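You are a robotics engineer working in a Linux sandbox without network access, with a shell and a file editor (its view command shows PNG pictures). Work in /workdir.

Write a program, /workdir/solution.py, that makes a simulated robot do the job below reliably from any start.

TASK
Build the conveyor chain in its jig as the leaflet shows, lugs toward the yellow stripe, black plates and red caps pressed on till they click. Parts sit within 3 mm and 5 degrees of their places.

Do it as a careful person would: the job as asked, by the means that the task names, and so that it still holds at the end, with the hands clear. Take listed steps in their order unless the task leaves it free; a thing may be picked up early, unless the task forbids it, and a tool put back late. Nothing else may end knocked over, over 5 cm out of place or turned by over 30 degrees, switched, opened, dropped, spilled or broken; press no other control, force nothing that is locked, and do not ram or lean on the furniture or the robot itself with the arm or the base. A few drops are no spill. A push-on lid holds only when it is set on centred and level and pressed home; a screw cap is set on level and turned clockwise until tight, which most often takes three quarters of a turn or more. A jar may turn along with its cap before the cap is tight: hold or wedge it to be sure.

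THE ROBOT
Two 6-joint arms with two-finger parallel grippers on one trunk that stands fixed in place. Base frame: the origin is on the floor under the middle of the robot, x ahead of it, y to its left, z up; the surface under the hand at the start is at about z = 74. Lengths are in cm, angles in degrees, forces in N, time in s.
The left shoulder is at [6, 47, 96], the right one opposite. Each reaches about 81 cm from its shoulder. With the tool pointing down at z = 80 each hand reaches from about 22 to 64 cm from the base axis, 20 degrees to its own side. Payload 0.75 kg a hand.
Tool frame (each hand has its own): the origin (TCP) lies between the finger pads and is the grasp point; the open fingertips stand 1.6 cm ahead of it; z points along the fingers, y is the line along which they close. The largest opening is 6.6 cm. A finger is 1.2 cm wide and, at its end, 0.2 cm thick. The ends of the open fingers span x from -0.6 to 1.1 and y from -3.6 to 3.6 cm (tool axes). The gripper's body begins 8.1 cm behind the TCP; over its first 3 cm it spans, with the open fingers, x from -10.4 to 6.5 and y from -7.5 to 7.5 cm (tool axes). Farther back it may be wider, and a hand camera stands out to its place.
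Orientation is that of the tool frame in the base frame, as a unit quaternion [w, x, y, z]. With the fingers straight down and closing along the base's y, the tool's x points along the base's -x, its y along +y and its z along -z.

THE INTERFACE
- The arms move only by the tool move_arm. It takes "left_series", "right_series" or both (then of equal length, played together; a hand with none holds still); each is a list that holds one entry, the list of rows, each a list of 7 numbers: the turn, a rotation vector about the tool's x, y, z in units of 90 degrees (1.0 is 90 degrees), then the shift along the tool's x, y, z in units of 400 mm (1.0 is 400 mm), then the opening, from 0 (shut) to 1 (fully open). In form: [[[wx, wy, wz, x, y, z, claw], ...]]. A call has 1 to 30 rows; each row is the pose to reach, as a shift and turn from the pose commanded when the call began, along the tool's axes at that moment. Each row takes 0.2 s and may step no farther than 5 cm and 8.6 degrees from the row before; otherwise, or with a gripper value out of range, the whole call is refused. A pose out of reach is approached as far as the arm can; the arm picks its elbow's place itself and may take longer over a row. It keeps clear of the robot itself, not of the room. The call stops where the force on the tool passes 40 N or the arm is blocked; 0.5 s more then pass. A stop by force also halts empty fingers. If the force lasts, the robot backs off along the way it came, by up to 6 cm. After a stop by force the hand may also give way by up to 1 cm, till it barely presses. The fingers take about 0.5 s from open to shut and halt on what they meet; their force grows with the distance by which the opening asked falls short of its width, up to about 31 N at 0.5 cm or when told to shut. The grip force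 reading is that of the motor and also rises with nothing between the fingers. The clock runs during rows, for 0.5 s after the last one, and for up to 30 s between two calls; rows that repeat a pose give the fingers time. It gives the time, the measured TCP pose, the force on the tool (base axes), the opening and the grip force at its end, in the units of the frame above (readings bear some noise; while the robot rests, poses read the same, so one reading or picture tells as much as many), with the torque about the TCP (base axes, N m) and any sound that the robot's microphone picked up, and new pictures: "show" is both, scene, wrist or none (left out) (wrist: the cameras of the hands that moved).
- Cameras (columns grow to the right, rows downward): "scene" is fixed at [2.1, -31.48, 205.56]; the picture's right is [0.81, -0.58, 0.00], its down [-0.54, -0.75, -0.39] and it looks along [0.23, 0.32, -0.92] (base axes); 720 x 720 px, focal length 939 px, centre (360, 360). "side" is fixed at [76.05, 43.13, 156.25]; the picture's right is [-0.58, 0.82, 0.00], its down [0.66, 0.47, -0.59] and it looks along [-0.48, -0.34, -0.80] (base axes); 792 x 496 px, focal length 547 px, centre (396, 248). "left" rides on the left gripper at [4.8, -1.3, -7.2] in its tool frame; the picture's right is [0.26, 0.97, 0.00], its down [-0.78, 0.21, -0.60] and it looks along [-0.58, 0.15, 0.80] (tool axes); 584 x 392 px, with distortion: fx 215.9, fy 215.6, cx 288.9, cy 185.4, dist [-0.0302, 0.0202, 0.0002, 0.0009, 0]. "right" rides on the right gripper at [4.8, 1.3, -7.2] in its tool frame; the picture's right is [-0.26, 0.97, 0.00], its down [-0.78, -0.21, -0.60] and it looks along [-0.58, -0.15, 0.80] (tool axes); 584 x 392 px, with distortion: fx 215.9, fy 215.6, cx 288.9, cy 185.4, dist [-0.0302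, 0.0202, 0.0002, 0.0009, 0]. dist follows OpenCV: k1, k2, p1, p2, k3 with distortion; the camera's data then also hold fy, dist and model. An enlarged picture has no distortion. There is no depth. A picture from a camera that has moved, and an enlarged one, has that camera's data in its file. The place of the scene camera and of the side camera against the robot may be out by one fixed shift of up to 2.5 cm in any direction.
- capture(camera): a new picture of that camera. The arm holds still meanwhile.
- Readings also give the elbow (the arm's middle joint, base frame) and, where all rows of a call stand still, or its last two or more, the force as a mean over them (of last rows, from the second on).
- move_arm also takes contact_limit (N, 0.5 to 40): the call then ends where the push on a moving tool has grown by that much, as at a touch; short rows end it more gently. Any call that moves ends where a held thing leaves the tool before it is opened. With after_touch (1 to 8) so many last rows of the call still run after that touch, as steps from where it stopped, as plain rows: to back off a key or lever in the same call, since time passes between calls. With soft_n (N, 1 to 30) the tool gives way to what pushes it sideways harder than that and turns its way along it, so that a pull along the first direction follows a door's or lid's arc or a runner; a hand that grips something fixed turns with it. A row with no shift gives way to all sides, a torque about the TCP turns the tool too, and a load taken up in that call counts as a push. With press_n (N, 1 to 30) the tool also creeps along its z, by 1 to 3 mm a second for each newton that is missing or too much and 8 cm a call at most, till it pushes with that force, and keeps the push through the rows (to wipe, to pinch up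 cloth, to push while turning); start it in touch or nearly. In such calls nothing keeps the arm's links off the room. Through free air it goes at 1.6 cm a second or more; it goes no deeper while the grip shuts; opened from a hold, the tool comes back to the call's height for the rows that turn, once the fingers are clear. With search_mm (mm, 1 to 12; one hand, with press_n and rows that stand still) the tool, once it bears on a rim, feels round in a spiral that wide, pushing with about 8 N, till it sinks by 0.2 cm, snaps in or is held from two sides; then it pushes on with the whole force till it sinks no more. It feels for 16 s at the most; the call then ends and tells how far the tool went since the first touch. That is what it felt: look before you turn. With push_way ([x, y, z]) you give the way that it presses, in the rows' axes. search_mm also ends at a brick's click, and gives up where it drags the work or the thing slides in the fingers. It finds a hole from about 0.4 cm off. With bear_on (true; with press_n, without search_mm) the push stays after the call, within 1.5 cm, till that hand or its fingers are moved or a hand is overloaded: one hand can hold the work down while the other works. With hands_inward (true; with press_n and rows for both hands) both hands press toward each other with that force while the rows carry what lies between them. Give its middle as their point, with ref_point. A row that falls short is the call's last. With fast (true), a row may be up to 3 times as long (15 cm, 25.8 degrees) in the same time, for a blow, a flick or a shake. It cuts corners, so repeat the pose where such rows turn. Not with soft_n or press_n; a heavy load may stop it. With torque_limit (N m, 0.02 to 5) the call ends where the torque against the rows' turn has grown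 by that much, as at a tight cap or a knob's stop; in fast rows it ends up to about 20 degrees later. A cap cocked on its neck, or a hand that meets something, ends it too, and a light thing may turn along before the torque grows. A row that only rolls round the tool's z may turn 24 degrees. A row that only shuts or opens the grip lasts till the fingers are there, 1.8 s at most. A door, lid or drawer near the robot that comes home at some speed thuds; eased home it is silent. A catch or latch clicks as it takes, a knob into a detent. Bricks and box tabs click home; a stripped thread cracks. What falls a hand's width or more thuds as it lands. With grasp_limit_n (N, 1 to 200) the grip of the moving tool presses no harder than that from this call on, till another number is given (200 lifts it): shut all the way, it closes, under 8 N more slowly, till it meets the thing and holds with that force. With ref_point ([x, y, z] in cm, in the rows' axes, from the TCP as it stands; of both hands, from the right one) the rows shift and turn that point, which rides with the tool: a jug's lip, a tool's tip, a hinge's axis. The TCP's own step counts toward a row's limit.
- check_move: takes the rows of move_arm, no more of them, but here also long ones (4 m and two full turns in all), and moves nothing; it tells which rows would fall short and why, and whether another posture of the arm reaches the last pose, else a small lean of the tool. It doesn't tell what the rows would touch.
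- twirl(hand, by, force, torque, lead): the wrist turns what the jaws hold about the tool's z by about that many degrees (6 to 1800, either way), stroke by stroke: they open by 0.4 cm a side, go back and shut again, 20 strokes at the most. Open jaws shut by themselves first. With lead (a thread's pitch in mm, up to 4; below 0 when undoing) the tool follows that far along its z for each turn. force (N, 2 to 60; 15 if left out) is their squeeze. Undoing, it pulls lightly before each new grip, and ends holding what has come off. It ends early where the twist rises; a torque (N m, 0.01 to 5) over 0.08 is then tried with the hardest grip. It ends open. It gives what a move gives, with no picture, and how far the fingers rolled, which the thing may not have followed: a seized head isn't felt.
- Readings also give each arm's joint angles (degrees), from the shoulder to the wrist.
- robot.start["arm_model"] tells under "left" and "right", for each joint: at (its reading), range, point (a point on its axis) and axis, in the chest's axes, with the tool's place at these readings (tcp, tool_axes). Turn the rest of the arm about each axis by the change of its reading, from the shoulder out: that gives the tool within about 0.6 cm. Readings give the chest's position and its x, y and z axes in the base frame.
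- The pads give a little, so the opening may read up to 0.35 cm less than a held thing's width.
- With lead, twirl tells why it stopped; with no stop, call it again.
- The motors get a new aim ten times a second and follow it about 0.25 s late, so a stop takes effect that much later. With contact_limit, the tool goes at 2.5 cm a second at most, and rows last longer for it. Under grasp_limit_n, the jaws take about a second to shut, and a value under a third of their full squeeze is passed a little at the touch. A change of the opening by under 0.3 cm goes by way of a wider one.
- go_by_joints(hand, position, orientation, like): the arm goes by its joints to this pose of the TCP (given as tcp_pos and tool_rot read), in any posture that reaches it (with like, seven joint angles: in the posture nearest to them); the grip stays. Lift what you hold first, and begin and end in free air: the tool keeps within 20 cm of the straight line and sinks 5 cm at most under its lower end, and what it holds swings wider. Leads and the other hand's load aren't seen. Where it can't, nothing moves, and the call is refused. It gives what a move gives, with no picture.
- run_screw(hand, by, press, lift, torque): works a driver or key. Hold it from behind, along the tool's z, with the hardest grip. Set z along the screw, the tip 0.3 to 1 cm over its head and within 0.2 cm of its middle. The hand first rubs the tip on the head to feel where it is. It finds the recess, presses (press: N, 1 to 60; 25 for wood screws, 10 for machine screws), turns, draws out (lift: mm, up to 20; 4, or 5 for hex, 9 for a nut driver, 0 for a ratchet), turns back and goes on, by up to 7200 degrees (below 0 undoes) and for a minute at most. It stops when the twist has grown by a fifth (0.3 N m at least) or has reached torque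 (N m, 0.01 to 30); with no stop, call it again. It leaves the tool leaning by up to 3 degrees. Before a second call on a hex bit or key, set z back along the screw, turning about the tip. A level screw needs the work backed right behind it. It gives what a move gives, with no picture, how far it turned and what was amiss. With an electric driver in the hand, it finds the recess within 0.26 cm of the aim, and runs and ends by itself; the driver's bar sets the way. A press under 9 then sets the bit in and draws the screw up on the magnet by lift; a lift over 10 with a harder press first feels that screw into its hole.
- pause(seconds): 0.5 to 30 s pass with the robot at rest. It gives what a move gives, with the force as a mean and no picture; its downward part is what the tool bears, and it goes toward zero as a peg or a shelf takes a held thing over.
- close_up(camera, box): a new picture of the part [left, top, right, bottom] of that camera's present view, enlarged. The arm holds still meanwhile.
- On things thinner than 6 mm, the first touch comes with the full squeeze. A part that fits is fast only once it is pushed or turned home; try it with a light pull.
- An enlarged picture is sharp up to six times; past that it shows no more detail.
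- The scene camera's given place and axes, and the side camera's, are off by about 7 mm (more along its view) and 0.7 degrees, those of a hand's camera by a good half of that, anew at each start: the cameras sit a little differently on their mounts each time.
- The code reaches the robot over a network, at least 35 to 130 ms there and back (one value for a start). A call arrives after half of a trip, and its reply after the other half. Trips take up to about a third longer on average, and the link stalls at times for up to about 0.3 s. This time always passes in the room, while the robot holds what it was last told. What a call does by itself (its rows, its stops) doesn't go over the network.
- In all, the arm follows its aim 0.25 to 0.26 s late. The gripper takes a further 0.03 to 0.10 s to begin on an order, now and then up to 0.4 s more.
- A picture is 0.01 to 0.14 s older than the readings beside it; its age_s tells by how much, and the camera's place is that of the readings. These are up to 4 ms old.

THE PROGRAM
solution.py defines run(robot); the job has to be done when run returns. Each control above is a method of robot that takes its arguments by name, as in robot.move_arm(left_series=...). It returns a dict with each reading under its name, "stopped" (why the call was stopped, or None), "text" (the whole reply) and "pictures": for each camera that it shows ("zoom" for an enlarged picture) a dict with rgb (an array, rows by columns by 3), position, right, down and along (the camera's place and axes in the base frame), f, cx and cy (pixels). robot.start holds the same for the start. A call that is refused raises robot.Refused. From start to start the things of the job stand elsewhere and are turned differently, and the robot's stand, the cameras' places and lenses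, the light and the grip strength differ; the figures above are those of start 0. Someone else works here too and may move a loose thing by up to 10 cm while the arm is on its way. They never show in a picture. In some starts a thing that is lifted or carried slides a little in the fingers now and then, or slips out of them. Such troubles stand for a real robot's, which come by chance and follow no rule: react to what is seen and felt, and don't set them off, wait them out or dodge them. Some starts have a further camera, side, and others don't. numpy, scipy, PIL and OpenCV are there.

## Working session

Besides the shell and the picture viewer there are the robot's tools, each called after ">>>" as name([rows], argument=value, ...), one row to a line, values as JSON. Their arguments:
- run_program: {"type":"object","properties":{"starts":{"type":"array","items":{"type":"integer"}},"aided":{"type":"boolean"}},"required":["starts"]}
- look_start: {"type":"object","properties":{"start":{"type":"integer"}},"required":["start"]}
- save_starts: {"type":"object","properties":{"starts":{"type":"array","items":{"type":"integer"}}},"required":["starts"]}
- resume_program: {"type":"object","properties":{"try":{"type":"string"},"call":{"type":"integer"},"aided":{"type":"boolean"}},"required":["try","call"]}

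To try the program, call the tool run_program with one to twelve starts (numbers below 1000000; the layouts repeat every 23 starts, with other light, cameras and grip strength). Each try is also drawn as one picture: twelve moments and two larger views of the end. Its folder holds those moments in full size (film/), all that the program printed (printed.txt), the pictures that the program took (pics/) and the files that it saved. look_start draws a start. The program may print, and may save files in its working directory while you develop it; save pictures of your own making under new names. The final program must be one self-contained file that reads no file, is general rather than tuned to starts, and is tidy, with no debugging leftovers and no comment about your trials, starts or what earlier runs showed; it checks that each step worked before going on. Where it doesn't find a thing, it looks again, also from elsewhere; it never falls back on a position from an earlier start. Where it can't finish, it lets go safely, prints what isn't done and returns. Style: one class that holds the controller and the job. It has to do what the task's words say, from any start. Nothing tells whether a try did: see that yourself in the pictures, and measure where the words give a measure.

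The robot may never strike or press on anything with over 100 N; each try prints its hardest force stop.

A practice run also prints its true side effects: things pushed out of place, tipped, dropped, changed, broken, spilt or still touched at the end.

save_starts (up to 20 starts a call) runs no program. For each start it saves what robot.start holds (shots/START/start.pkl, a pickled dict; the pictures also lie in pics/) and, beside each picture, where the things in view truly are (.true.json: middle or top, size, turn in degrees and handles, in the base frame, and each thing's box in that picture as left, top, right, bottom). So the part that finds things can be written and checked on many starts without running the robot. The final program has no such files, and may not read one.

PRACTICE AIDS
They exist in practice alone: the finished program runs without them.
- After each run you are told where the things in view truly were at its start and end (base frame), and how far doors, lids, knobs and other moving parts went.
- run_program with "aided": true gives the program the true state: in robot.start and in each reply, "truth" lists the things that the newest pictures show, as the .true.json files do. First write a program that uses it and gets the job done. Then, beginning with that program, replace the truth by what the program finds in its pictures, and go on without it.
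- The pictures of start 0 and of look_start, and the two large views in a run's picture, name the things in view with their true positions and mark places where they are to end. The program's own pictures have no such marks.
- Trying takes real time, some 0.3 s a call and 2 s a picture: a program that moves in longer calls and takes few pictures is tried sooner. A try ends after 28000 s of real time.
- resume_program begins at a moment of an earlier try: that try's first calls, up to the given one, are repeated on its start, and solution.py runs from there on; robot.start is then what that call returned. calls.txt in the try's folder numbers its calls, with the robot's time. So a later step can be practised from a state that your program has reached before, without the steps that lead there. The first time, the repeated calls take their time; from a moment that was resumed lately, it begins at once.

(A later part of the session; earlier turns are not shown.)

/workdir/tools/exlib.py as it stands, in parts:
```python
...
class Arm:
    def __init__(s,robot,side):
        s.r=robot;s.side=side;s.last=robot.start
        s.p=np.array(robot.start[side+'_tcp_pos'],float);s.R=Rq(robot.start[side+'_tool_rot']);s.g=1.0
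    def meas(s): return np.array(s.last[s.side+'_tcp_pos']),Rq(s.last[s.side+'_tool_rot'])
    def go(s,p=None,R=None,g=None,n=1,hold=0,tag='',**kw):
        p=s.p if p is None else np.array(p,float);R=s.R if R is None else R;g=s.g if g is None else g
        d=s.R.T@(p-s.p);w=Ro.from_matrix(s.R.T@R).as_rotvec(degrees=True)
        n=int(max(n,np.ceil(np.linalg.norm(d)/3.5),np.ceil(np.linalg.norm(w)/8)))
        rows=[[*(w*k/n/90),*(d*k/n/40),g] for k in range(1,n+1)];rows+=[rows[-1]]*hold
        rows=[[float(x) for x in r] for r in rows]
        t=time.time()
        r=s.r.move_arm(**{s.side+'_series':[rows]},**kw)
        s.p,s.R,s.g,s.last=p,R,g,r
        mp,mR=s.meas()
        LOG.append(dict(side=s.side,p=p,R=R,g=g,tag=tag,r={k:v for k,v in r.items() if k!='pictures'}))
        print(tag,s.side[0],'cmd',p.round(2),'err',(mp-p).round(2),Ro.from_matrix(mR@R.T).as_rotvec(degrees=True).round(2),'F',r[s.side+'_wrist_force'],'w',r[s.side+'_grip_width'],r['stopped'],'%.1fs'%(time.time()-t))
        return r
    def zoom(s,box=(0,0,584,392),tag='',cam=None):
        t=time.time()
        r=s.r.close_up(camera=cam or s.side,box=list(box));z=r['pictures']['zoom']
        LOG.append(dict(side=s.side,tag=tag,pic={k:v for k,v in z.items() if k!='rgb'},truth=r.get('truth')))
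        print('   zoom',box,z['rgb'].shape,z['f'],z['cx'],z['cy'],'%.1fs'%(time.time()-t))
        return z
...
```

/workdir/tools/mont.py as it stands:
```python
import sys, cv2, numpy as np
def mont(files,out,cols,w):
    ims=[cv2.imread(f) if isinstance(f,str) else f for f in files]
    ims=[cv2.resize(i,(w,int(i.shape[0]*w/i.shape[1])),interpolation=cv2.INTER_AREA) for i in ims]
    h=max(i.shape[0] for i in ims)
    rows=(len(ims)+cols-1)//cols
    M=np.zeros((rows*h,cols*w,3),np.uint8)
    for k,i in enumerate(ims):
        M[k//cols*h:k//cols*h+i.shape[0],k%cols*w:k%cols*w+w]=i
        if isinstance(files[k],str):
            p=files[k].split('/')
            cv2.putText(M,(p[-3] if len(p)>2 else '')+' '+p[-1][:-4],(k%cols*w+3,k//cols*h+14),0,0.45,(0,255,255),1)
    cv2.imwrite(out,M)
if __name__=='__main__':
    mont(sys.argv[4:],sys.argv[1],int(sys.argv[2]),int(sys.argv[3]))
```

View /workdir/tmp/a.jpg

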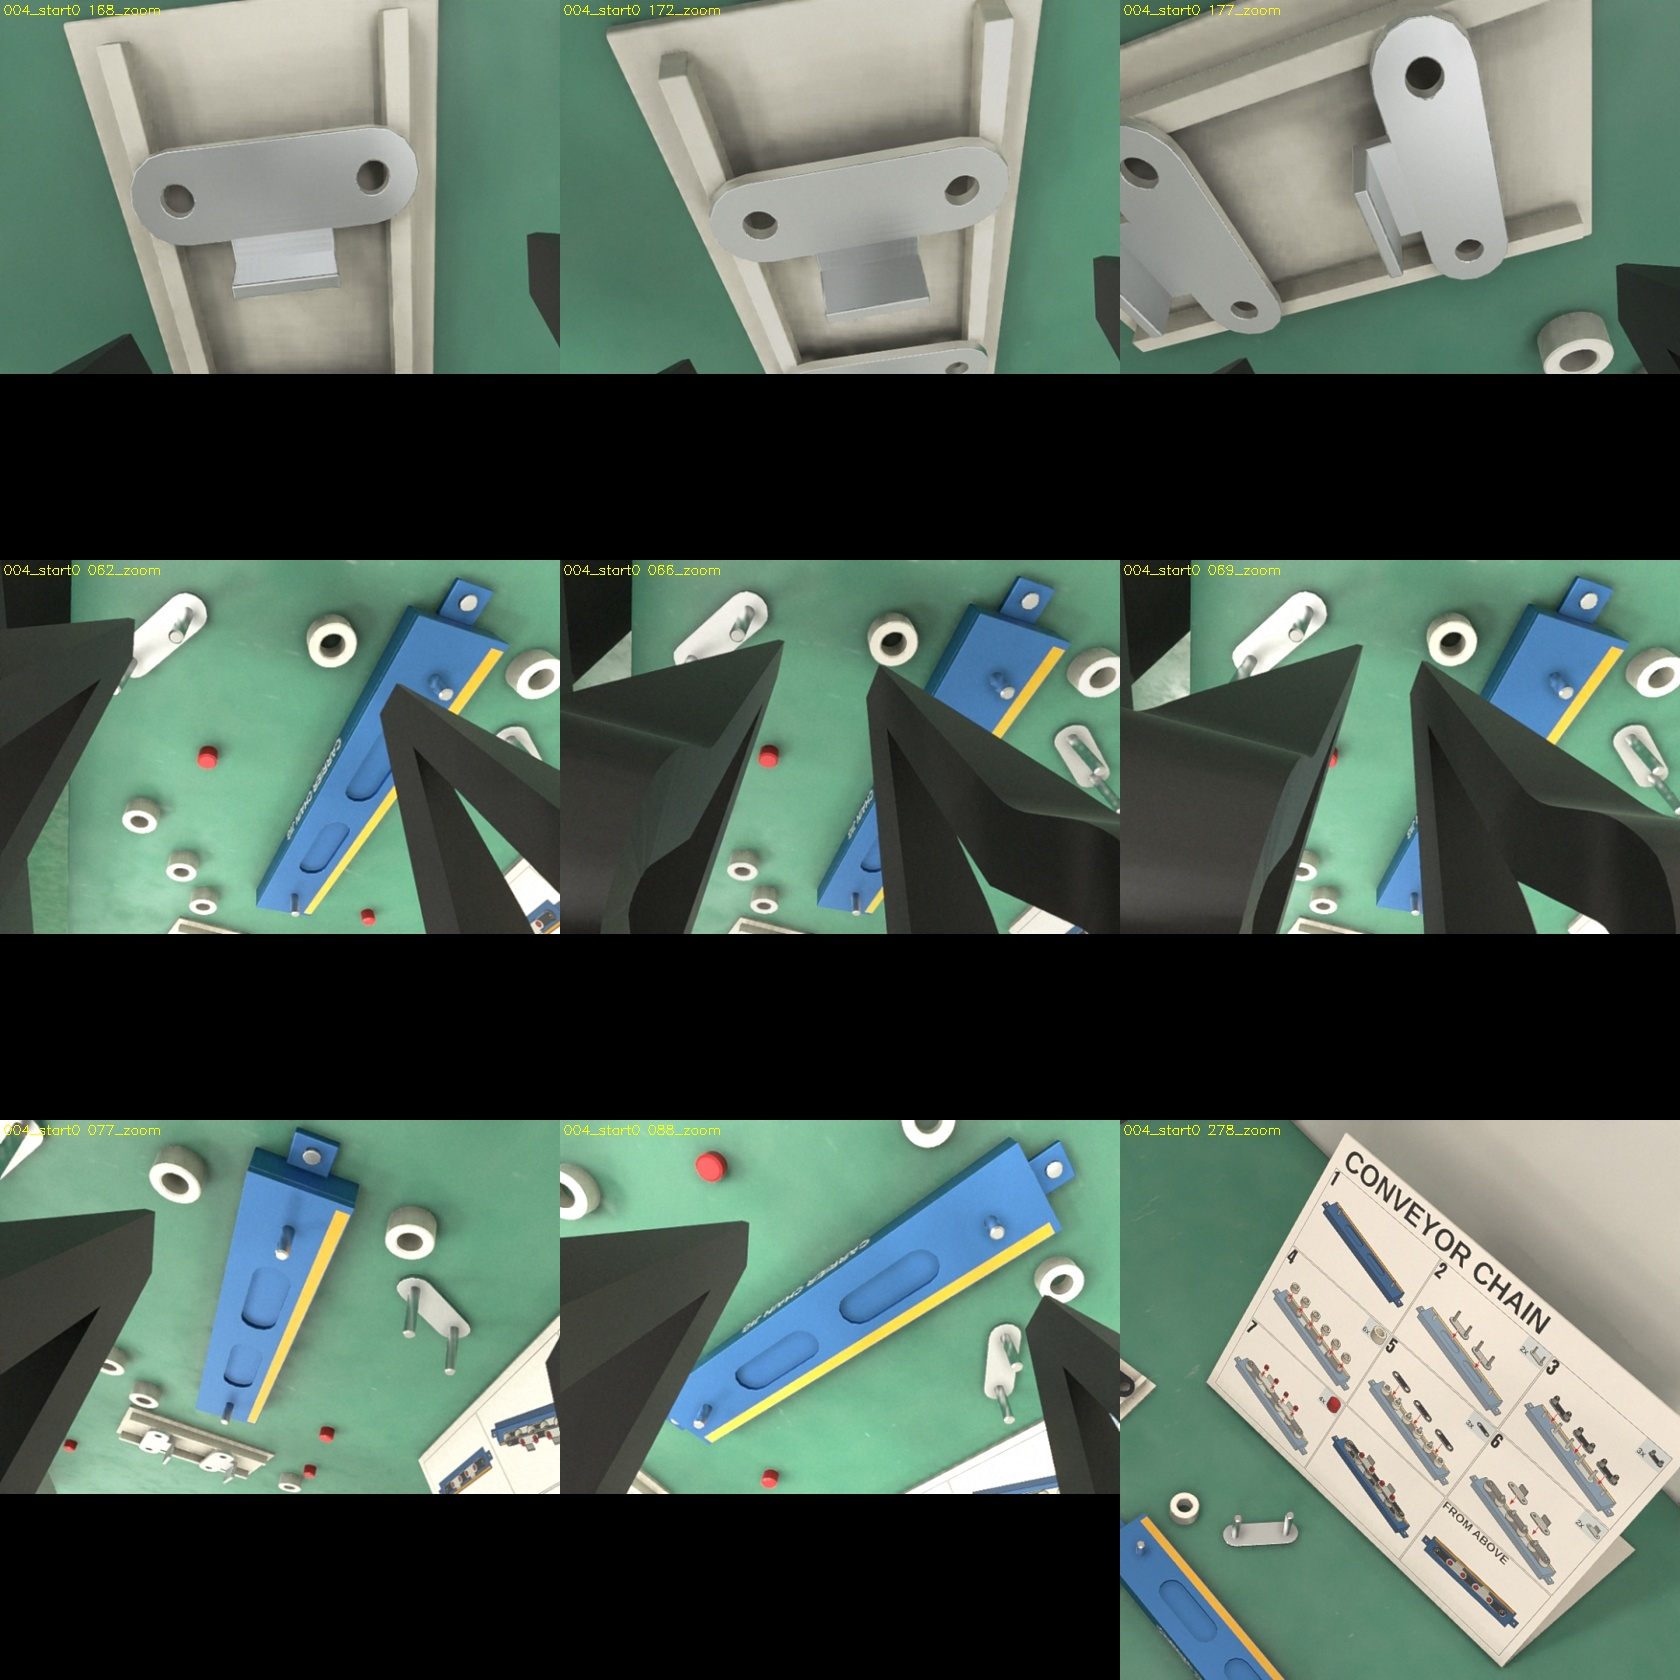

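```bash
cd /workdir; mkdir -p src; cat > src/10_geom.py <<'E'
# ---------------------------------------------------------------- poses

UP = np.array([0.0, 0.0, 1.0])


def unit(v):
    return v / (np.linalg.norm(v, axis=-1, keepdims=True) + 1e-12)


def turn(vector):
    """Rotation matrix of a rotation vector in radians."""
    return cv2.Rodrigues(np.array(vector, float))[0]


def turn_of(matrix):
    return Rotation.from_matrix(matrix).as_rotvec()


def pose(position=(0, 0, 0), axes=None, yaw=0.0):
    """A 4 x 4 pose, turned by yaw degrees about the vertical."""
    out = np.eye(4)
    out[:3, :3] = turn(UP * np.radians(yaw)) @ (np.eye(3) if axes is None else axes)
    out[:3, 3] = position
    return out


def carry(frame, points):
    return np.asarray(points, float) @ frame[:3, :3].T + frame[:3, 3]


def shifted(frame, by):
    return pose(by) @ frame


def nudged(frame, step, pivot):
    """The frame turned by step[:3] about the pivot, then shifted by step[3:]."""
    axes = turn(step[:3])
    return pose(pivot - axes @ pivot + step[3:], axes) @ frame


def gap(goal, frame):
    """The turn and the shift that take the frame to the goal."""
    return np.r_[turn_of(goal[:3, :3] @ frame[:3, :3].T), goal[:3, 3] - frame[:3, 3]]


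def yaw_of(frame):
    return np.degrees(np.arctan2(frame[1, 0], frame[0, 0]))


def tilt_of(frame):
    return np.degrees(np.arccos(np.clip(frame[2, 2], -1, 1)))


def wrap(degrees, period=360.0):
    return (degrees + period / 2) % period - period / 2


def spread(degrees, cm):
    """Standard deviations of a pose: three turns and three shifts."""
    return np.r_[np.radians(degrees) * np.ones(3), cm * np.ones(3)]


E
cat > src/20_shape.py <<'E'
# ---------------------------------------------------------------- edge models

# What an edge looks like: how log(r, g, b) changes on leaving the face that it bounds.
NONE, ANY, DARK, LIGHT, RED, BLUE, YELLOW, STEEL = range(8)
CUES = unit(np.array([[0, 0, 0], [0, 0, 0], [0.3, 1, 0.7], [-1, -0.4, -0.6], [-1, 0.7, 0.3],
                      [0.2, 0.8, -1], [-1, -0.2, 1], [-0.1, 0.8, -1]]))


def new_shape():
    """Edge samples, upright rods whose outline depends on the view, and convex solids that hide things."""
    return SimpleNamespace(edges=np.zeros((0, 15)), rods=np.zeros((0, 5)), solids=[])


def add_edge(shape, points, tangent, face, other, cues, lift=0.0):
    """Samples of an edge that has `face` on its left. The cues are for it as an outline and as a crease."""
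    rows = np.zeros((len(points), 15))
    rows[:, 0:3], rows[:, 3:6], rows[:, 6:9], rows[:, 9:12] = points, tangent, face, other
    rows[:, 12:14], rows[:, 14] = cues, lift
    shape.edges = np.vstack([shape.edges, rows])


def add_line(shape, a, b, face, other, cues, step=0.2):
    a, b = np.array(a, float), np.array(b, float)
    count = int(np.linalg.norm(b - a) / step + 0.77)
    if count and max(cues):
        add_edge(shape, a + np.outer((np.arange(count) + 0.5) / count, b - a), unit(b - a), face, other, cues)


def add_solid(shape, corners):
    planes = ConvexHull(corners).equations
    planes = planes[np.unique(planes.round(4) + 0.0, axis=0, return_index=True)[1]]
    shape.solids.append((planes, np.array(corners, float)))


def add_rim(shape, corners, z, cues, step=0.2, wall=1):
    """A level polygon, counter-clockwise. wall: 1 for a top rim, -1 for a pocket's rim, 0 for paint."""
    corners = np.c_[corners, np.full(len(corners), z)][::-1 if wall < 0 else 1]
    for a, b in zip(corners, np.roll(corners, -1, 0)):
        add_line(shape, a, b, UP, unit(np.cross(b - a, UP)) if wall else UP, cues, step)


def add_prism(shape, corners, low, high, top=(NONE, NONE), foot=NONE, step=0.2):
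    add_rim(shape, corners, high, top, step)
    base = np.c_[corners, np.full(len(corners), low)]
    for a, b in zip(base, np.roll(base, -1, 0)):
        add_line(shape, a, b, unit(np.cross(b - a, UP)), -UP, (foot, NONE), step)
    add_solid(shape, np.vstack([base, base + UP * (high - low)]))


def add_turned(shape, x, profile, step=0.15):
    """A turned piece. Its profile runs up the outside and in over the top: (radius, z, outline cue, crease cue)."""
    centre = np.array([x, 0.0, 0.0])
    top = max(point[1] for point in profile)
    path = np.array([(0.0, profile[0][1])] + [point[:2] for point in profile])
    normals = unit(np.diff(path, axis=0))[:, ::-1] * [1, -1]
    for (radius, z, *cues), below, above, after in zip(profile, normals, normals[1:], profile[1:]):
        if max(cues):
            out = circle(1.0, max(16, 4 * int(1.57 * radius / step + 0.77)))
            along = np.cross(UP, out)
            faces = [out * n[0] + UP * n[1] for n in (above, below)]
            if above[0] < -0.01:
                add_edge(shape, centre + out * radius + UP * z, -along, *faces[::-1], cues, top - z)
            else:
                add_edge(shape, centre + out * radius + UP * z, along, *faces, cues)
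        if above[0] > 0.99:
            heights = np.linspace(z + 0.1, after[1] - 0.1, int((after[1] - z) / step + 0.27))
            if cues[0] or after[2]:
                shape.rods = np.vstack([shape.rods] + [[x, 0, h, radius, after[2] or cues[0]] for h in heights])
            ring = centre + circle(radius, 12)
            add_solid(shape, np.vstack([ring + UP * z, ring + UP * after[1]]))


def add_shape(shape, part, frame, edges=True):
    """Adds another shape, which stands upright at the given pose."""
    if edges:
        rows, rods = part.edges.copy(), part.rods.copy()
        rows[:, :12] = (rows[:, :12].reshape(-1, 3) @ frame[:3, :3].T).reshape(-1, 12)
        rows[:, :3] += frame[:3, 3]
        rods[:, :3] = carry(frame, rods[:, :3])
        shape.edges, shape.rods = np.vstack([shape.edges, rows]), np.vstack([shape.rods, rods])
    shape.solids += solids_at(part, frame)


def solids_at(shape, frame):
    back = inv(frame)
    return [(planes @ back, carry(frame, corners)) for planes, corners in shape.solids]


def circle(radius, count):
    angles = np.arange(count) * 2 * np.pi / count
    return radius * np.c_[np.cos(angles), np.sin(angles), np.zeros(count)]


def oblong(x0, x1, y0, y1):
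    return np.array([[x0, y0], [x1, y0], [x1, y1], [x0, y1]], float)


def link_outline(radius, x=0.0):
    angles = np.linspace(-np.pi / 2, np.pi / 2, 9)
    end = np.c_[PITCH / 2 + radius * np.cos(angles), radius * np.sin(angles)]
    return np.vstack([end, -end]) + [x, 0]


E
cat > src/40_fit.py <<'E'
# ---------------------------------------------------------------- fitting models to pictures

def new_picture(shot, camera):
    """An undistorted picture whose camera has the given pose."""
    rgb = cv2.GaussianBlur(shot["rgb"].astype(np.float32), (0, 0), 0.7)
    return SimpleNamespace(rgb=rgb, f=shot["f"], centre=np.array([shot["cx"], shot["cy"]]) - 0.5,
                           size=np.array(rgb.shape[1::-1]), camera=camera)


def camera_of(shot):
    axes = np.array([shot["right"], shot["down"], shot["along"]]).T
    return pose(shot["position"], Rotation.from_matrix(axes).as_matrix())


def project(picture, points):
    local = (np.asarray(points) - picture.camera[:3, 3]) @ picture.camera[:3, :3]
    return local[..., :2] / np.maximum(local[..., 2:], 0.1) * picture.f + picture.centre


def sample(image, pixels):
    pixels = pixels.astype(np.float32)
    return cv2.remap(image, pixels[..., 0], pixels[..., 1], cv2.INTER_LINEAR, borderMode=cv2.BORDER_REPLICATE)


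def hidden(points, eye, solids, margin):
    """Which points have a solid, grown by the margin, between them and the eye."""
    out = np.zeros(len(points), bool)
    for planes, _ in solids:
        start = points @ planes[:, :3].T + planes[:, 3] - margin
        rate = planes[:, :3] @ eye + planes[:, 3] - margin - start
        cross = -start / np.where(np.abs(rate) < 1e-9, 1e-9, rate)
        enter = np.where(rate < 0, cross, 0).max(1, initial=0)
        leave = np.where(rate >= 0, cross, 1).min(1, initial=1)
        out |= enter < leave
    return out


def all_edges(shape, eye):
    """Points, tangents, outward directions, cues and lifts of a shape's edges, seen from an eye in its frame."""
    points, tangent, face, other = (shape.edges[:, k:k + 3] for k in (0, 3, 6, 9))
    sight = unit(eye - points)
    facing = ((sight * face).sum(1) > 0).astype(int) + ((sight * other).sum(1) > 0)
    cues = np.choose(facing, [NONE, shape.edges[:, 12], shape.edges[:, 13]])
    parts = [(points, tangent, np.cross(tangent, face), cues, shape.edges[:, 14])]
    axis, radius = shape.rods[:, :3], shape.rods[:, 3:4]
    level = (eye - axis) * [1, 1, 0]
    lean = np.minimum(radius / (np.linalg.norm(level, axis=1, keepdims=True) + 1e-9), 1)
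    for side in (-1, 1):
        out = unit(level) * lean + side * np.cross(UP, unit(level)) * np.sqrt(1 - lean ** 2)
        parts.append((axis + out * radius, np.tile(UP, (len(axis), 1)), out,
                      shape.rods[:, 4] * (lean[:, 0] < 0.5), np.zeros(len(axis))))
    return [np.concatenate(column) for column in zip(*parts)]


def visible_edges(shape, frame, picture, hiders=()):
    """The edge samples of a shape that show in a picture, with their pixels and outward normals."""
    eye = picture.camera[:3, 3]
    own_eye = carry(inv(frame), eye)
    own, tangent, out, cues, lift = all_edges(shape, own_eye)
    points = carry(frame, own)
    pixels = project(picture, points)
    index = np.flatnonzero((cues > 0) & (pixels > 3).all(1) & (pixels < picture.size - 4).all(1))
    index = index[~hidden(own[index] + np.outer(lift[index], UP), own_eye, shape.solids, -0.02)]
    index = index[~hidden(points[index], eye, hiders, 0.06)]
    along = unit(project(picture, carry(frame, own[index] + 0.01 * tangent[index])) - pixels[index])
    away = project(picture, carry(frame, own[index] + 0.01 * out[index])) - pixels[index]
    normals = along[:, ::-1] * [1, -1]
    normals *= np.where((normals * away).sum(1) < 0, -1, 1)[:, None]
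    return SimpleNamespace(index=index, points=points[index], pixels=pixels[index], normals=normals,
                           cues=cues[index].astype(int))


def edge_worth(inner, outer, cues):
    """The size of a colour step, and from 0 to 1 how well it suits the cue."""
    size = np.linalg.norm(outer - inner, axis=-1)
    change = np.log((outer + 12) / (inner + 12))
    contrast = np.linalg.norm(change, axis=-1)
    agreement = np.where(cues == ANY, 1, (change * CUES[cues]).sum(-1) / (contrast + 1e-6))
    worth = np.clip(agreement * 3, 0, 1) * contrast ** 2 / (contrast ** 2 + 0.01) * size ** 2 / (size ** 2 + 30)
    return size, worth


def edges_near(picture, seen, reach):
    """For each sample, the offsets along its normal and the worth of the best few edges within reach."""
    steps = np.arange(-reach - 2, reach + 3)
    line = seen.pixels[:, None] + steps[None, :, None] * seen.normals[:, None]
    along = (seen.normals[:, ::-1] * [1, -1])[:, None]
    profile = sum(sample(picture.rgb, line + k * along) for k in (-1.2, 0, 1.2)) / 3
    size, worth = edge_worth(profile[:, :-2], profile[:, 2:], seen.cues[:, None])
    before, here, after = size[:, :-2], size[:, 1:-1], size[:, 2:]
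    worth = worth[:, 1:-1] * ((here >= before) & (here > after))
    offsets = steps[2:-2] + np.clip(0.5 * (after - before) / np.maximum(2 * here - before - after, 1e-6), -0.5, 0.5)
    best = np.argsort(-worth, axis=1)[:, :5]
    return np.take_along_axis(offsets, best, 1), np.take_along_axis(worth, best, 1)


def edge_rates(picture, seen, pivot):
    """Pixels by which each sample moves along its normal for a unit turn about the pivot or a unit shift."""
    local = (seen.points - picture.camera[:3, 3]) @ picture.camera[:3, :3]
    rate = np.c_[seen.normals, -(seen.normals * local[:, :2]).sum(1) / local[:, 2]] * picture.f / local[:, 2:]
    rate = rate @ picture.camera[:3, :3].T
    return np.c_[np.cross(seen.points - pivot, rate), rate]


def fit(shape, guess, pictures, doubt, reach=8, hiders=(), pivot=None, start=None):
    """Moves a shape from the guess, which has the given doubt about the pivot, onto the pictures' edges.

    Gives its pose, the share of its visible edges that were found, their count, and the information
    that the pictures hold about the pose.
    """
    pivot = guess[:3, 3] if pivot is None else pivot
    frame = guess if start is None else start
    prior = np.diag(1 / doubt ** 2)
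    found = SimpleNamespace(pose=frame, score=0.0, count=0, information=np.zeros((6, 6)))
    for width in (reach, max(reach // 2, 3), 3):
        views = [(picture, visible_edges(shape, frame, picture, hiders)) for picture in pictures]
        views = [(picture, seen) for picture, seen in views if len(seen.index)]
        if not views:
            return found
        at = carry(frame @ inv(guess), pivot)
        so_far = np.r_[gap(frame, guess)[:3], at - pivot]
        offsets, worth = map(np.vstack, zip(*[edges_near(picture, seen, width) for picture, seen in views]))
        rates = np.vstack([edge_rates(picture, seen, at) for picture, seen in views])
        step = np.zeros(6)
        for blur in np.geomspace(width / 2, max(width / 8, 0.7), 8):
            misses = offsets - (rates @ step)[:, None]
            votes = worth ** 2 * np.exp(-0.5 * (misses / blur) ** 2)
            votes /= votes.sum(1, keepdims=True) + 0.15
            noise = EDGE_NOISE ** 2 + blur ** 2
            information = rates.T @ (rates * votes.sum(1)[:, None]) / noise
            step = np.linalg.solve(information + prior, rates.T @ (votes * offsets).sum(1) / noise - prior @ so_far)
        frame = nudged(frame, step, at)
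    hits = (worth * np.exp(-0.5 * ((offsets - (rates @ step)[:, None]) / 1.1) ** 2)).max(1)
    return SimpleNamespace(pose=frame, score=float(hits.mean()), count=len(hits), information=information)


def slide(shape, guess, picture, reach, hiders=(), yaws=(0,)):
    """The guess, turned by one of the yaws and slid across the view by up to reach pixels, where it suits best."""
    stride = max(1.5, reach / 14)
    soft = cv2.GaussianBlur(picture.rgb, (0, 0), 0.5 * stride)
    ticks = np.arange(-reach, reach + 0.1, stride)
    shifts = np.stack(np.meshgrid(ticks, ticks), -1).reshape(-1, 2)
    best, frame = -1.0, guess
    for yaw in yaws:
        turned = nudged(guess, np.r_[UP * np.radians(yaw), 0, 0, 0], guess[:3, 3])
        seen = visible_edges(shape, turned, picture, hiders)
        if len(seen.index) < 10:
            continue
        some = slice(None, None, len(seen.index) // 160 + 1)
        spots, across = seen.pixels[some, None] + shifts, seen.normals[some, None] * stride
        worth = edge_worth(sample(soft, spots - across), sample(soft, spots + across), seen.cues[some, None])[1]
        scores = (worth ** 2).mean(0) * (1 - 0.1 * (shifts ** 2).sum(1) / reach ** 2)
        if scores.max() > best:
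            best = scores.max()
            middle = seen.pixels.mean(0) - picture.centre
            rays = unit(np.c_[[middle, middle + shifts[scores.argmax()]], [picture.f] * 2]) @ picture.camera[:3, :3].T
            frame = nudged(turned, np.r_[np.cross(*rays), 0, 0, 0], picture.camera[:3, 3])
    return frame


E
cat > src/00_head.py <<'E'
"""Builds the conveyor chain in its jig. Lengths are in cm."""
from types import SimpleNamespace

import cv2
import numpy as np
from numpy.linalg import inv, norm
from scipy.spatial import ConvexHull
from scipy.spatial.transform import Rotation

PITCH = 5.08
EDGE_NOISE = 1.5


E
cat > tools/geo.py <<'E'
import pickle,glob,sys
for f in ('00_head','10_geom','20_shape','40_fit'): exec(open('/workdir/src/%s.py'%f).read())
sys.path.insert(0,'/workdir/tools')
from mont import mont
np.set_printoptions(suppress=True,linewidth=200,precision=3)
def load(run):
    LL=pickle.load(open(run+'/log.pkl','rb'));F=sorted(glob.glob(run+'/pics/*zoom.png'),key=lambda f:int(f.split('/')[-1].split('_')[0]));out=[];r=None
    for l in LL:
        if 'r' in l: r=l['r'];cmd=l
        elif 'pic' in l:
            s=dict(l['pic']);s['rgb']=cv2.imread(F[len(out)])[...,::-1];p=new_picture(s,camera_of(s));p.r=r;p.side=l['side'];p.tag=l['tag'];p.cmd=cmd;p.truth=l.get('truth')
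            q=r[p.side+'_tool_rot'];p.tool=pose(r[p.side+'_tcp_pos'],Rotation.from_quat([*q[1:],q[0]]).as_matrix());p.w=r[p.side+'_grip_width'];out.append(p)
    return out
def draw(p,items,hiders=(),s=2):
    im=cv2.resize(np.clip(p.rgb,0,255).astype(np.uint8)[...,::-1],None,fx=s,fy=s,interpolation=cv2.INTER_CUBIC)
    for sh,T in items:
        v=visible_edges(sh,T,p,hiders)
        if not len(v.index): continue
        o,w=edges_near(p,v,3);h=(w*np.exp(-.5*(o/1.1)**2)).max(1)
        for u,k in zip(v.pixels,h): cv2.circle(im,tuple(int(round(x*16)) for x in (u+.5)*s-.5),20,(0,255,255) if k>.4 else (255,0,255),-1,cv2.LINE_AA,4)
    return im
def calib(build,par,free,pics,Ts,doubt,hid=None,its=(10,8,6,4,3,3,2,2),sig=0.3):
    par=dict(par);p0=dict(par);Ts=list(Ts);G=list(Ts);n=len(free)
    for width in its:
        H=np.zeros((n+6*len(pics),)*2);g=np.zeros(len(H));sc=[]
        for i,(p,T) in enumerate(zip(pics,Ts)):
            if i==0 or build.__code__.co_argcount>1:
                a=(p,) if build.__code__.co_argcount>1 else ()
                sh=build(SimpleNamespace(**par),*a);shs=[build(SimpleNamespace(**{**par,k:par[k]+1e-5}),*a) for k in free]
            v=visible_edges(sh,T,p,hid[i] if hid else ());o,w=edges_near(p,v,max(width,3));eye=carry(inv(T),p.camera[:3,3])
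            Jp=np.array([((project(p,carry(T,all_edges(s2,eye)[0][v.index]))-v.pixels)*v.normals).sum(1)/1e-5 for s2 in shs]).T
            Jm=np.c_[Jp,edge_rates(p,v,T[:3,3])];vt=w**2*np.exp(-.5*(o/(width/2.2))**2);vt/=vt.sum(1,keepdims=True)+.15
            ix=np.r_[np.arange(n),n+6*i+np.arange(6)];H[np.ix_(ix,ix)]+=Jm.T@(Jm*vt.sum(1)[:,None]);g[ix]+=Jm.T@(vt*o).sum(1)
            H[ix[n:],ix[n:]]+=1/doubt**2;g[ix[n:]]-=gap(T,G[i])/doubt**2
            sc.append((w*np.exp(-.5*(o/1.1)**2)).max(1).mean())
        H[range(n),range(n)]+=1/sig**2;g[:n]-=np.array([par[k]-p0[k] for k in free])/sig**2
        d=np.linalg.solve(H,g)
        for k,x in zip(free,d): par[k]+=x
        Ts=[nudged(T,d[n+6*i:n+6*i+6],T[:3,3]) for i,T in enumerate(Ts)]
    sd=np.sqrt(np.diag(inv(H)))
    print(' '.join('%s=%.3f(%.3f)'%(k,par[k],s) for k,s in zip(free,sd)),'score',np.round(sc,2))
    return par,Ts
E
cat > tmp/g1.py <<'E'
exec(open('/workdir/tools/geo.py').read())
P=load('runs/004_start0')
def pin(q):
    s=new_shape();add_prism(s,link_outline(q.R),0,q.t,(LIGHT,LIGHT),ANY)
    for x in(-PITCH/2,PITCH/2): add_turned(s,x,[(q.r,q.t,NONE,NONE),(q.r,q.h-q.c,ANY,ANY),(q.r2,q.h,ANY,ANY),(0,q.h,0,0)])
    return s
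def bush(q):
    s=new_shape();add_prism(s,link_outline(q.R),0,q.t,(DARK,ANY),DARK)
    for x in(-PITCH/2,PITCH/2): add_turned(s,x,[(q.r,q.t,NONE,NONE),(q.r,q.h1,ANY,LIGHT),(q.r2,q.h1+.06,0,0),(q.r2,q.h2,LIGHT,LIGHT),(q.r2-.06,q.h2+.06,0,0),(q.r3+.05,q.h2+.06,0,0),(q.r3,q.h3,LIGHT,LIGHT),(q.r3,0,0,0)])
    return s
def roller(q):
    s=new_shape();add_turned(s,0,[(q.R,q.c,LIGHT,NONE),(q.R,q.h-q.c,LIGHT,LIGHT),(q.R-q.c,q.h,0,0),(q.r2,q.h,ANY,ANY),(q.r,q.h-q.c2,LIGHT,LIGHT),(q.r,0,0,0)]);return s
def cap(q):
    s=new_shape();add_turned(s,0,[(q.R,0,RED,NONE),(q.R,q.h1,RED,ANY),(q.r,q.h,RED,ANY),(0,q.h,0,0)],.08);return s
def plate(q):
    s=new_shape();add_prism(s,link_outline(q.R),0,q.t,(DARK,NONE),DARK)
    for x in(-PITCH/2,PITCH/2): add_rim(s,circle(q.r,24)[:,:2]+[x,0],q.t,(DARK,ANY),wall=-1)
    return s
def lug(q):
    s=new_shape();add_prism(s,link_outline(q.R),0,q.t,(ANY,ANY),ANY)
    for x in(-PITCH/2,PITCH/2): add_rim(s,circle(q.r,24)[:,:2]+[x,0],q.t,(ANY,ANY),wall=-1)
    add_prism(s,oblong(-q.a,q.a,1,q.y1),0,q.t+.03);add_prism(s,oblong(-q.a,q.a,q.y0,q.y1),0,q.h,(ANY,ANY),ANY)
    add_line(s,(q.a,1.25,q.t),(q.a,q.y0,q.t),UP,(1,0,0),(ANY,ANY));add_line(s,(-q.a,q.y0,q.t),(-q.a,1.25,q.t),UP,(-1,0,0),(ANY,ANY))
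    return s
ims=[]
for b,par,fix,idx,T in [(pin,dict(R=1.2,t=.32,r=.395,r2=.3,h=4.1,c=.1),[],[0,1],pose([25.2,14.3,74],yaw=56)),
  (bush,dict(R=1.2,t=.32,r=.72,h1=1.95,r2=.62,h2=2.3,r3=.42,h3=2.3),[],[2,3,4],pose([30.5,30.4,74],yaw=-94)),
  (roller,dict(R=1.43,h=1.56,c=.06,r2=.85,r=.77,c2=.08),['R'],[6,7],pose([35.5,17.4,74])),
  (cap,dict(R=.75,h1=1.05,h=1.2,r=.6),['R'],[8,9],pose([30.3,5.8,74])),
  (plate,dict(R=1.2,t=.32,r=.66),[],[10,11],pose([47.3,33,75.4],yaw=-98)),
  (lug,dict(R=1.2,t=.32,r=.43,a=1.4,y0=1.88,y1=2.2,h=2.0),[],[42,43,44],pose([35.4,-24.2,75.4],yaw=-100))]:
    sh=b(SimpleNamespace(**par));pics=[P[i] for i in idx];Ts=[]
    for p in pics:
        S=slide(sh,T,p,int(p.f*.13),yaws=(-8,-4,0,4,8));S=slide(sh,S,p,20,yaws=(-3,0,3));Ts.append(fit(sh,S,[p],spread(3,1),14).pose)
    print(b.__name__,end=' ')
    par,Ts=calib(b,par,[k for k in par if k not in fix],pics,Ts,spread(4,2))
    for p,T2 in zip(pics,Ts): g=gap(T2,T);print('    ',np.degrees(g[:3]).round(1),g[3:].round(2))
    ims.append(draw(pics[1],[(b(SimpleNamespace(**par)),Ts[1])]))
mont(ims,'tmp/a.jpg',3,600)
E
python3 tmp/g1.py
```

```text
pin R=1.188(0.003) t=-0.004(0.012) r=0.377(0.002) r2=0.379(0.004) h=3.623(0.022) c=0.011(0.016) score [0.8  0.85]
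     [-0.7 -0.4 -2.1] [-0.38 -0.54  0.77]
     [-0.6 -0.3 -2.3] [-0.57 -0.4   0.84]
bush R=1.198(0.002) t=0.350(0.008) r=0.742(0.002) h1=1.926(0.013) r2=0.630(0.002) h2=2.294(0.013) r3=0.420(0.003) h3=2.318(0.013) score [0.69 0.84 0.76]
     [-0.7  0.1 -2.3] [-0.15 -0.25  0.29]
     [-0.3  1.  -2.4] [-0.69 -0.48  0.22]
     [ 0.7  0.1 -2.3] [ 0.09 -0.16  0.31]
roller h=1.602(0.014) c=0.094(0.006) r2=0.872(0.002) r=0.772(0.002) c2=0.114(0.007) score [0.86 0.83]
     [-0.8 -0.5 -8.3] [-0.3  -0.36  0.31]
     [-0.3  0.5 -1.2] [-0.71 -0.5   0.26]
cap h1=1.009(0.007) h=1.166(0.007) r=0.599(0.001) score [0.78 0.8 ]
     [-1.  -0.2  0.8] [-0.47 -0.41  0.47]
     [ -0.5   0.4 -12.1] [-0.83 -0.52  0.38]
plate R=1.195(0.008) t=0.338(0.026) r=0.675(0.005) score [0.92 0.86]
     [-0.3 -0.8 15.7] [-0.92  2.04  0.27]
     [ 0.1 -0.7 15.9] [-0.92  1.79  0.33]
lug R=1.185(0.003) t=0.389(0.008) r=0.428(0.002) a=1.382(0.006) y0=1.845(0.014) y1=2.176(0.014) h=1.956(0.018) score [0.74 0.72 0.81]
     [-2.   0.9  1. ] [-0.13 -0.58  0.48]
     [-2.2 -1.   0.4] [ 0.16 -0.05  0.53]
     [-1.5  0.8  1.7] [-0.78 -0.58  0.01]
```

View /workdir/tmp/a.jpg

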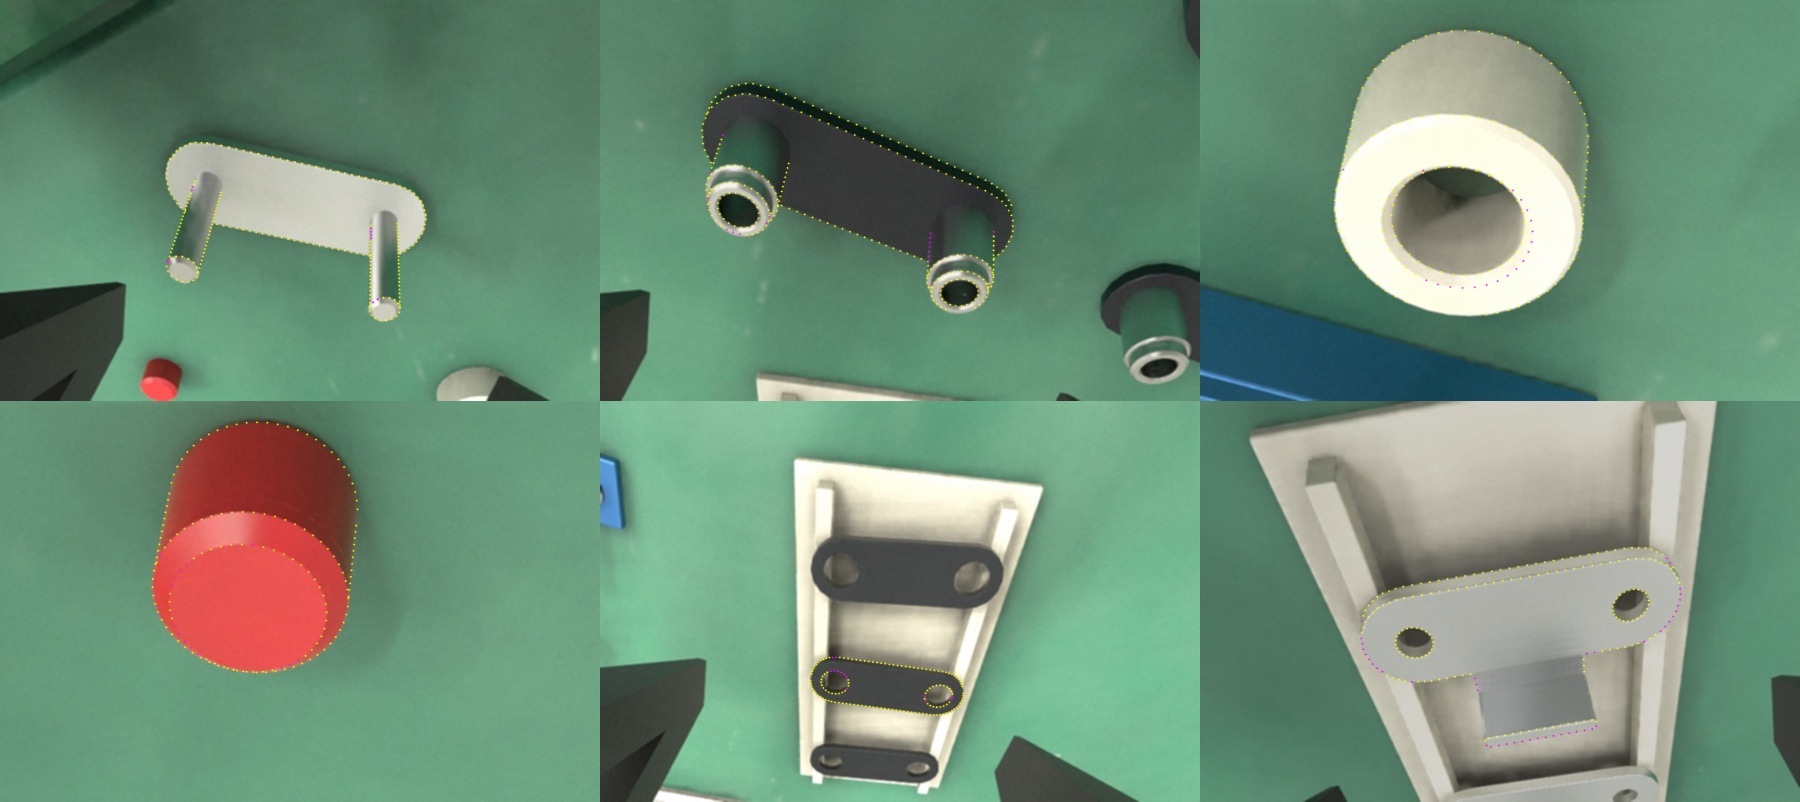

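```bash
cd /workdir; cat > tmp/g2.py <<'E'
exec(open('/workdir/tools/geo.py').read())
P=load('runs/004_start0')
def fingers(q,w):
    s=new_shape()
    for sg in(-1,1):
        def c(xs,o,z): 
            d=1.6-z;return np.array([xs*(q.a+q.kx*d),sg*(w/2+q.y0+q.ki*d+o*(q.t+q.ko*d)),z])
        V=np.array([c(x,o,z) for x in(-1,1) for o in(0,1) for z in(1.6,-5.5)]);add_solid(s,V);mid=V.mean(0)
        def nrm(a,b,d):
            n=unit(np.cross(b-a,d-a));return n*np.sign(n@(a-mid))
        F={('x',x):nrm(c(x,0,0),c(x,1,0),c(x,0,1)) for x in(-1,1)};F.update({('o',o):nrm(c(1,o,0),c(-1,o,0),c(1,o,1)) for o in(0,1)})
        def line(a,b,f1,f2,st):
            if np.cross(b-a,f1)@f2<0: a,b=b,a
            add_line(s,a,b,f1,f2,(DARK,NONE),st)
        for x in(-1,1):
            for o in(0,1): line(c(x,o,1.5),c(x,o,-2.2),F['x',x],F['o',o],.1)
            line(c(x,0,1.6),c(x,1,1.6),F['x',x],UP,.06)
        for o in(0,1): line(c(-1,o,1.6),c(1,o,1.6),F['o',o],UP,.06)
    return s
fp=dict(a=.6,kx=.3,y0=0,ki=0,t=.15,ko=.3)
def jig(q):
    s=new_shape();add_prism(s,oblong(-q.L,q.L,-q.W,q.W2),-q.H,0,(BLUE,ANY),BLUE,.4)
    add_rim(s,oblong(-q.sl,q.sl,q.s0,q.s1),0.01,(YELLOW,YELLOW),.3,0)
    for x in(-PITCH,PITCH): add_rim(s,link_outline(q.pr,x),0,(ANY,ANY),.3,-1)
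    for x in(-2.5*PITCH,2.5*PITCH): add_turned(s,x,[(q.r,0,NONE,NONE),(q.r,q.h-.08,LIGHT,NONE),(q.r-.08,q.h,0,0),(0,q.h,0,0)])
    for sg in(-1,1): 
        add_prism(s,sg*oblong(q.L-1,q.e,-q.ew,q.ew),-q.H,-q.H+q.eh,(BLUE,NONE),BLUE,.3)
    return s
jp=dict(L=15.5,W=2.7,W2=2.7,H=2,sl=15.1,s0=1.8,s1=2.6,pr=1.28,r=.39,h=2,e=17.7,ew=1.2,eh=.4)
if __name__=='__main__':
  ims=[]
  for idx in([12,13,14,15],[45,46,47,48]):
    pics=[P[i] for i in idx];par=dict(fp);T=np.eye(4);free=['kx','y0','ki','t','ko','a']
    for p in pics: p.cam0=p.camera;p.camera=inv(pics[0].tool)@pics[0].cam0
    print(pics[0].camera[:3].round(4).tolist(),[p.w for p in pics])
    for width in(40,30,20,14,10,8,5,3,2,2):
        n=len(free);H=np.diag(np.r_[np.ones(n)*10,1/spread(.5,.5)**2]);g=-H@np.r_[[par[k]-fp[k] for k in free],gap(T,np.eye(4))];sc=[]
        for p in pics:
            sh=fingers(SimpleNamespace(**par),p.w);v=visible_edges(sh,T,p);o,w=edges_near(p,v,max(3,width));eye=carry(inv(T),p.camera[:3,3])
            Jp=np.array([((project(p,carry(T,all_edges(fingers(SimpleNamespace(**{**par,k:par[k]+1e-6}),p.w),eye)[0][v.index]))-v.pixels)*v.normals).sum(1)/1e-6 for k in free]).T
            Jm=np.c_[Jp,edge_rates(p,v,T[:3,3])];vt=w**2*np.exp(-.5*(o/(width/2.2))**2);vt/=vt.sum(1,keepdims=True)+.15
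            H+=Jm.T@(Jm*vt.sum(1)[:,None])/(width/2)**2;g+=Jm.T@(vt*o).sum(1)/(width/2)**2;sc.append((w*np.exp(-.5*(o/1.1)**2)).max(1).mean())
        d=np.linalg.solve(H,g)
        for k,x in zip(free,d): par[k]+=x
        T=nudged(T,d[n:],T[:3,3])
    print({k:round(float(v),3) for k,v in par.items()},np.degrees(gap(T,np.eye(4))[:3]),T[:3,3],np.round(sc,2),np.sqrt(np.diag(inv(H))))
    ims.append(draw(pics[1],[(fingers(SimpleNamespace(**par),pics[1].w),T)]))
    for p in pics: p.camera=p.cam0
  sh=jig(SimpleNamespace(**jp));pics=[P[i] for i in(75,76,17,20,12)];T=pose([42.3,2.5,76],yaw=-100);Ts=[]
  hid=[solids_at(fingers(SimpleNamespace(**par),p.w),p.tool) for p in pics]
  for p,h in zip(pics,hid):
    S=slide(sh,T,p,70,h,yaws=(-6,-3,0,3,6));Ts.append(fit(sh,S,[p],spread(1,1),16,h).pose)
  par,Ts=calib(jig,jp,list(jp),pics,Ts,spread(1,1),hid,(20,14,10,8,6,4,3,3,2,2))
  ims+=[draw(pics[i],[(jig(SimpleNamespace(**par)),Ts[i])],hid[i]) for i in(1,2)]
  mont(ims,'tmp/a.jpg',2,800)
E
python3 tmp/g2.py
```

```text
[[0.2558, -0.776, -0.5765, 4.8798], [0.9667, 0.2054, 0.1525, -1.3249], [0.0, -0.5964, 0.8027, -7.2289]] [6.61, 3.99, 2.42, 1.5]
{'a': 0.511, 'kx': 0.266, 'y0': -0.0, 'ki': 0.089, 't': 0.167, 'ko': 0.343} [-0.205  3.529 -0.151] [ 0.447  0.    -0.223] [0.86 0.92 0.91 0.92] [0.003 0.003 0.002 0.013 0.008 0.005 0.001 0.004 0.001 0.006 0.002 0.015]
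[[-0.2558, -0.7756, -0.577, 4.8138], [0.9667, -0.2057, -0.152, 1.2384], [-0.0008, -0.5967, 0.8024, -7.2946]] [6.61, 3.99, 2.42, 1.5]
{'a': 0.509, 'kx': 0.267, 'y0': -0.002, 'ki': 0.09, 't': 0.172, 'ko': 0.346} [ 0.084  3.419 -0.084] [ 0.516  0.108 -0.524] [0.95 0.96 0.95 0.96] [0.003 0.003 0.002 0.014 0.008 0.005 0.001 0.004 0.001 0.005 0.002 0.014]
L=16.090(0.012) W=2.959(0.005) W2=2.088(0.005) H=2.539(0.036) sl=15.606(0.018) s0=2.082(0.005) s1=2.933(0.006) pr=1.246(0.003) r=0.232(0.006) h=2.387(0.040) e=18.305(0.019) ew=1.118(0.010) eh=0.866(0.049) score [0.76 0.54 0.75 0.8  0.69]
```

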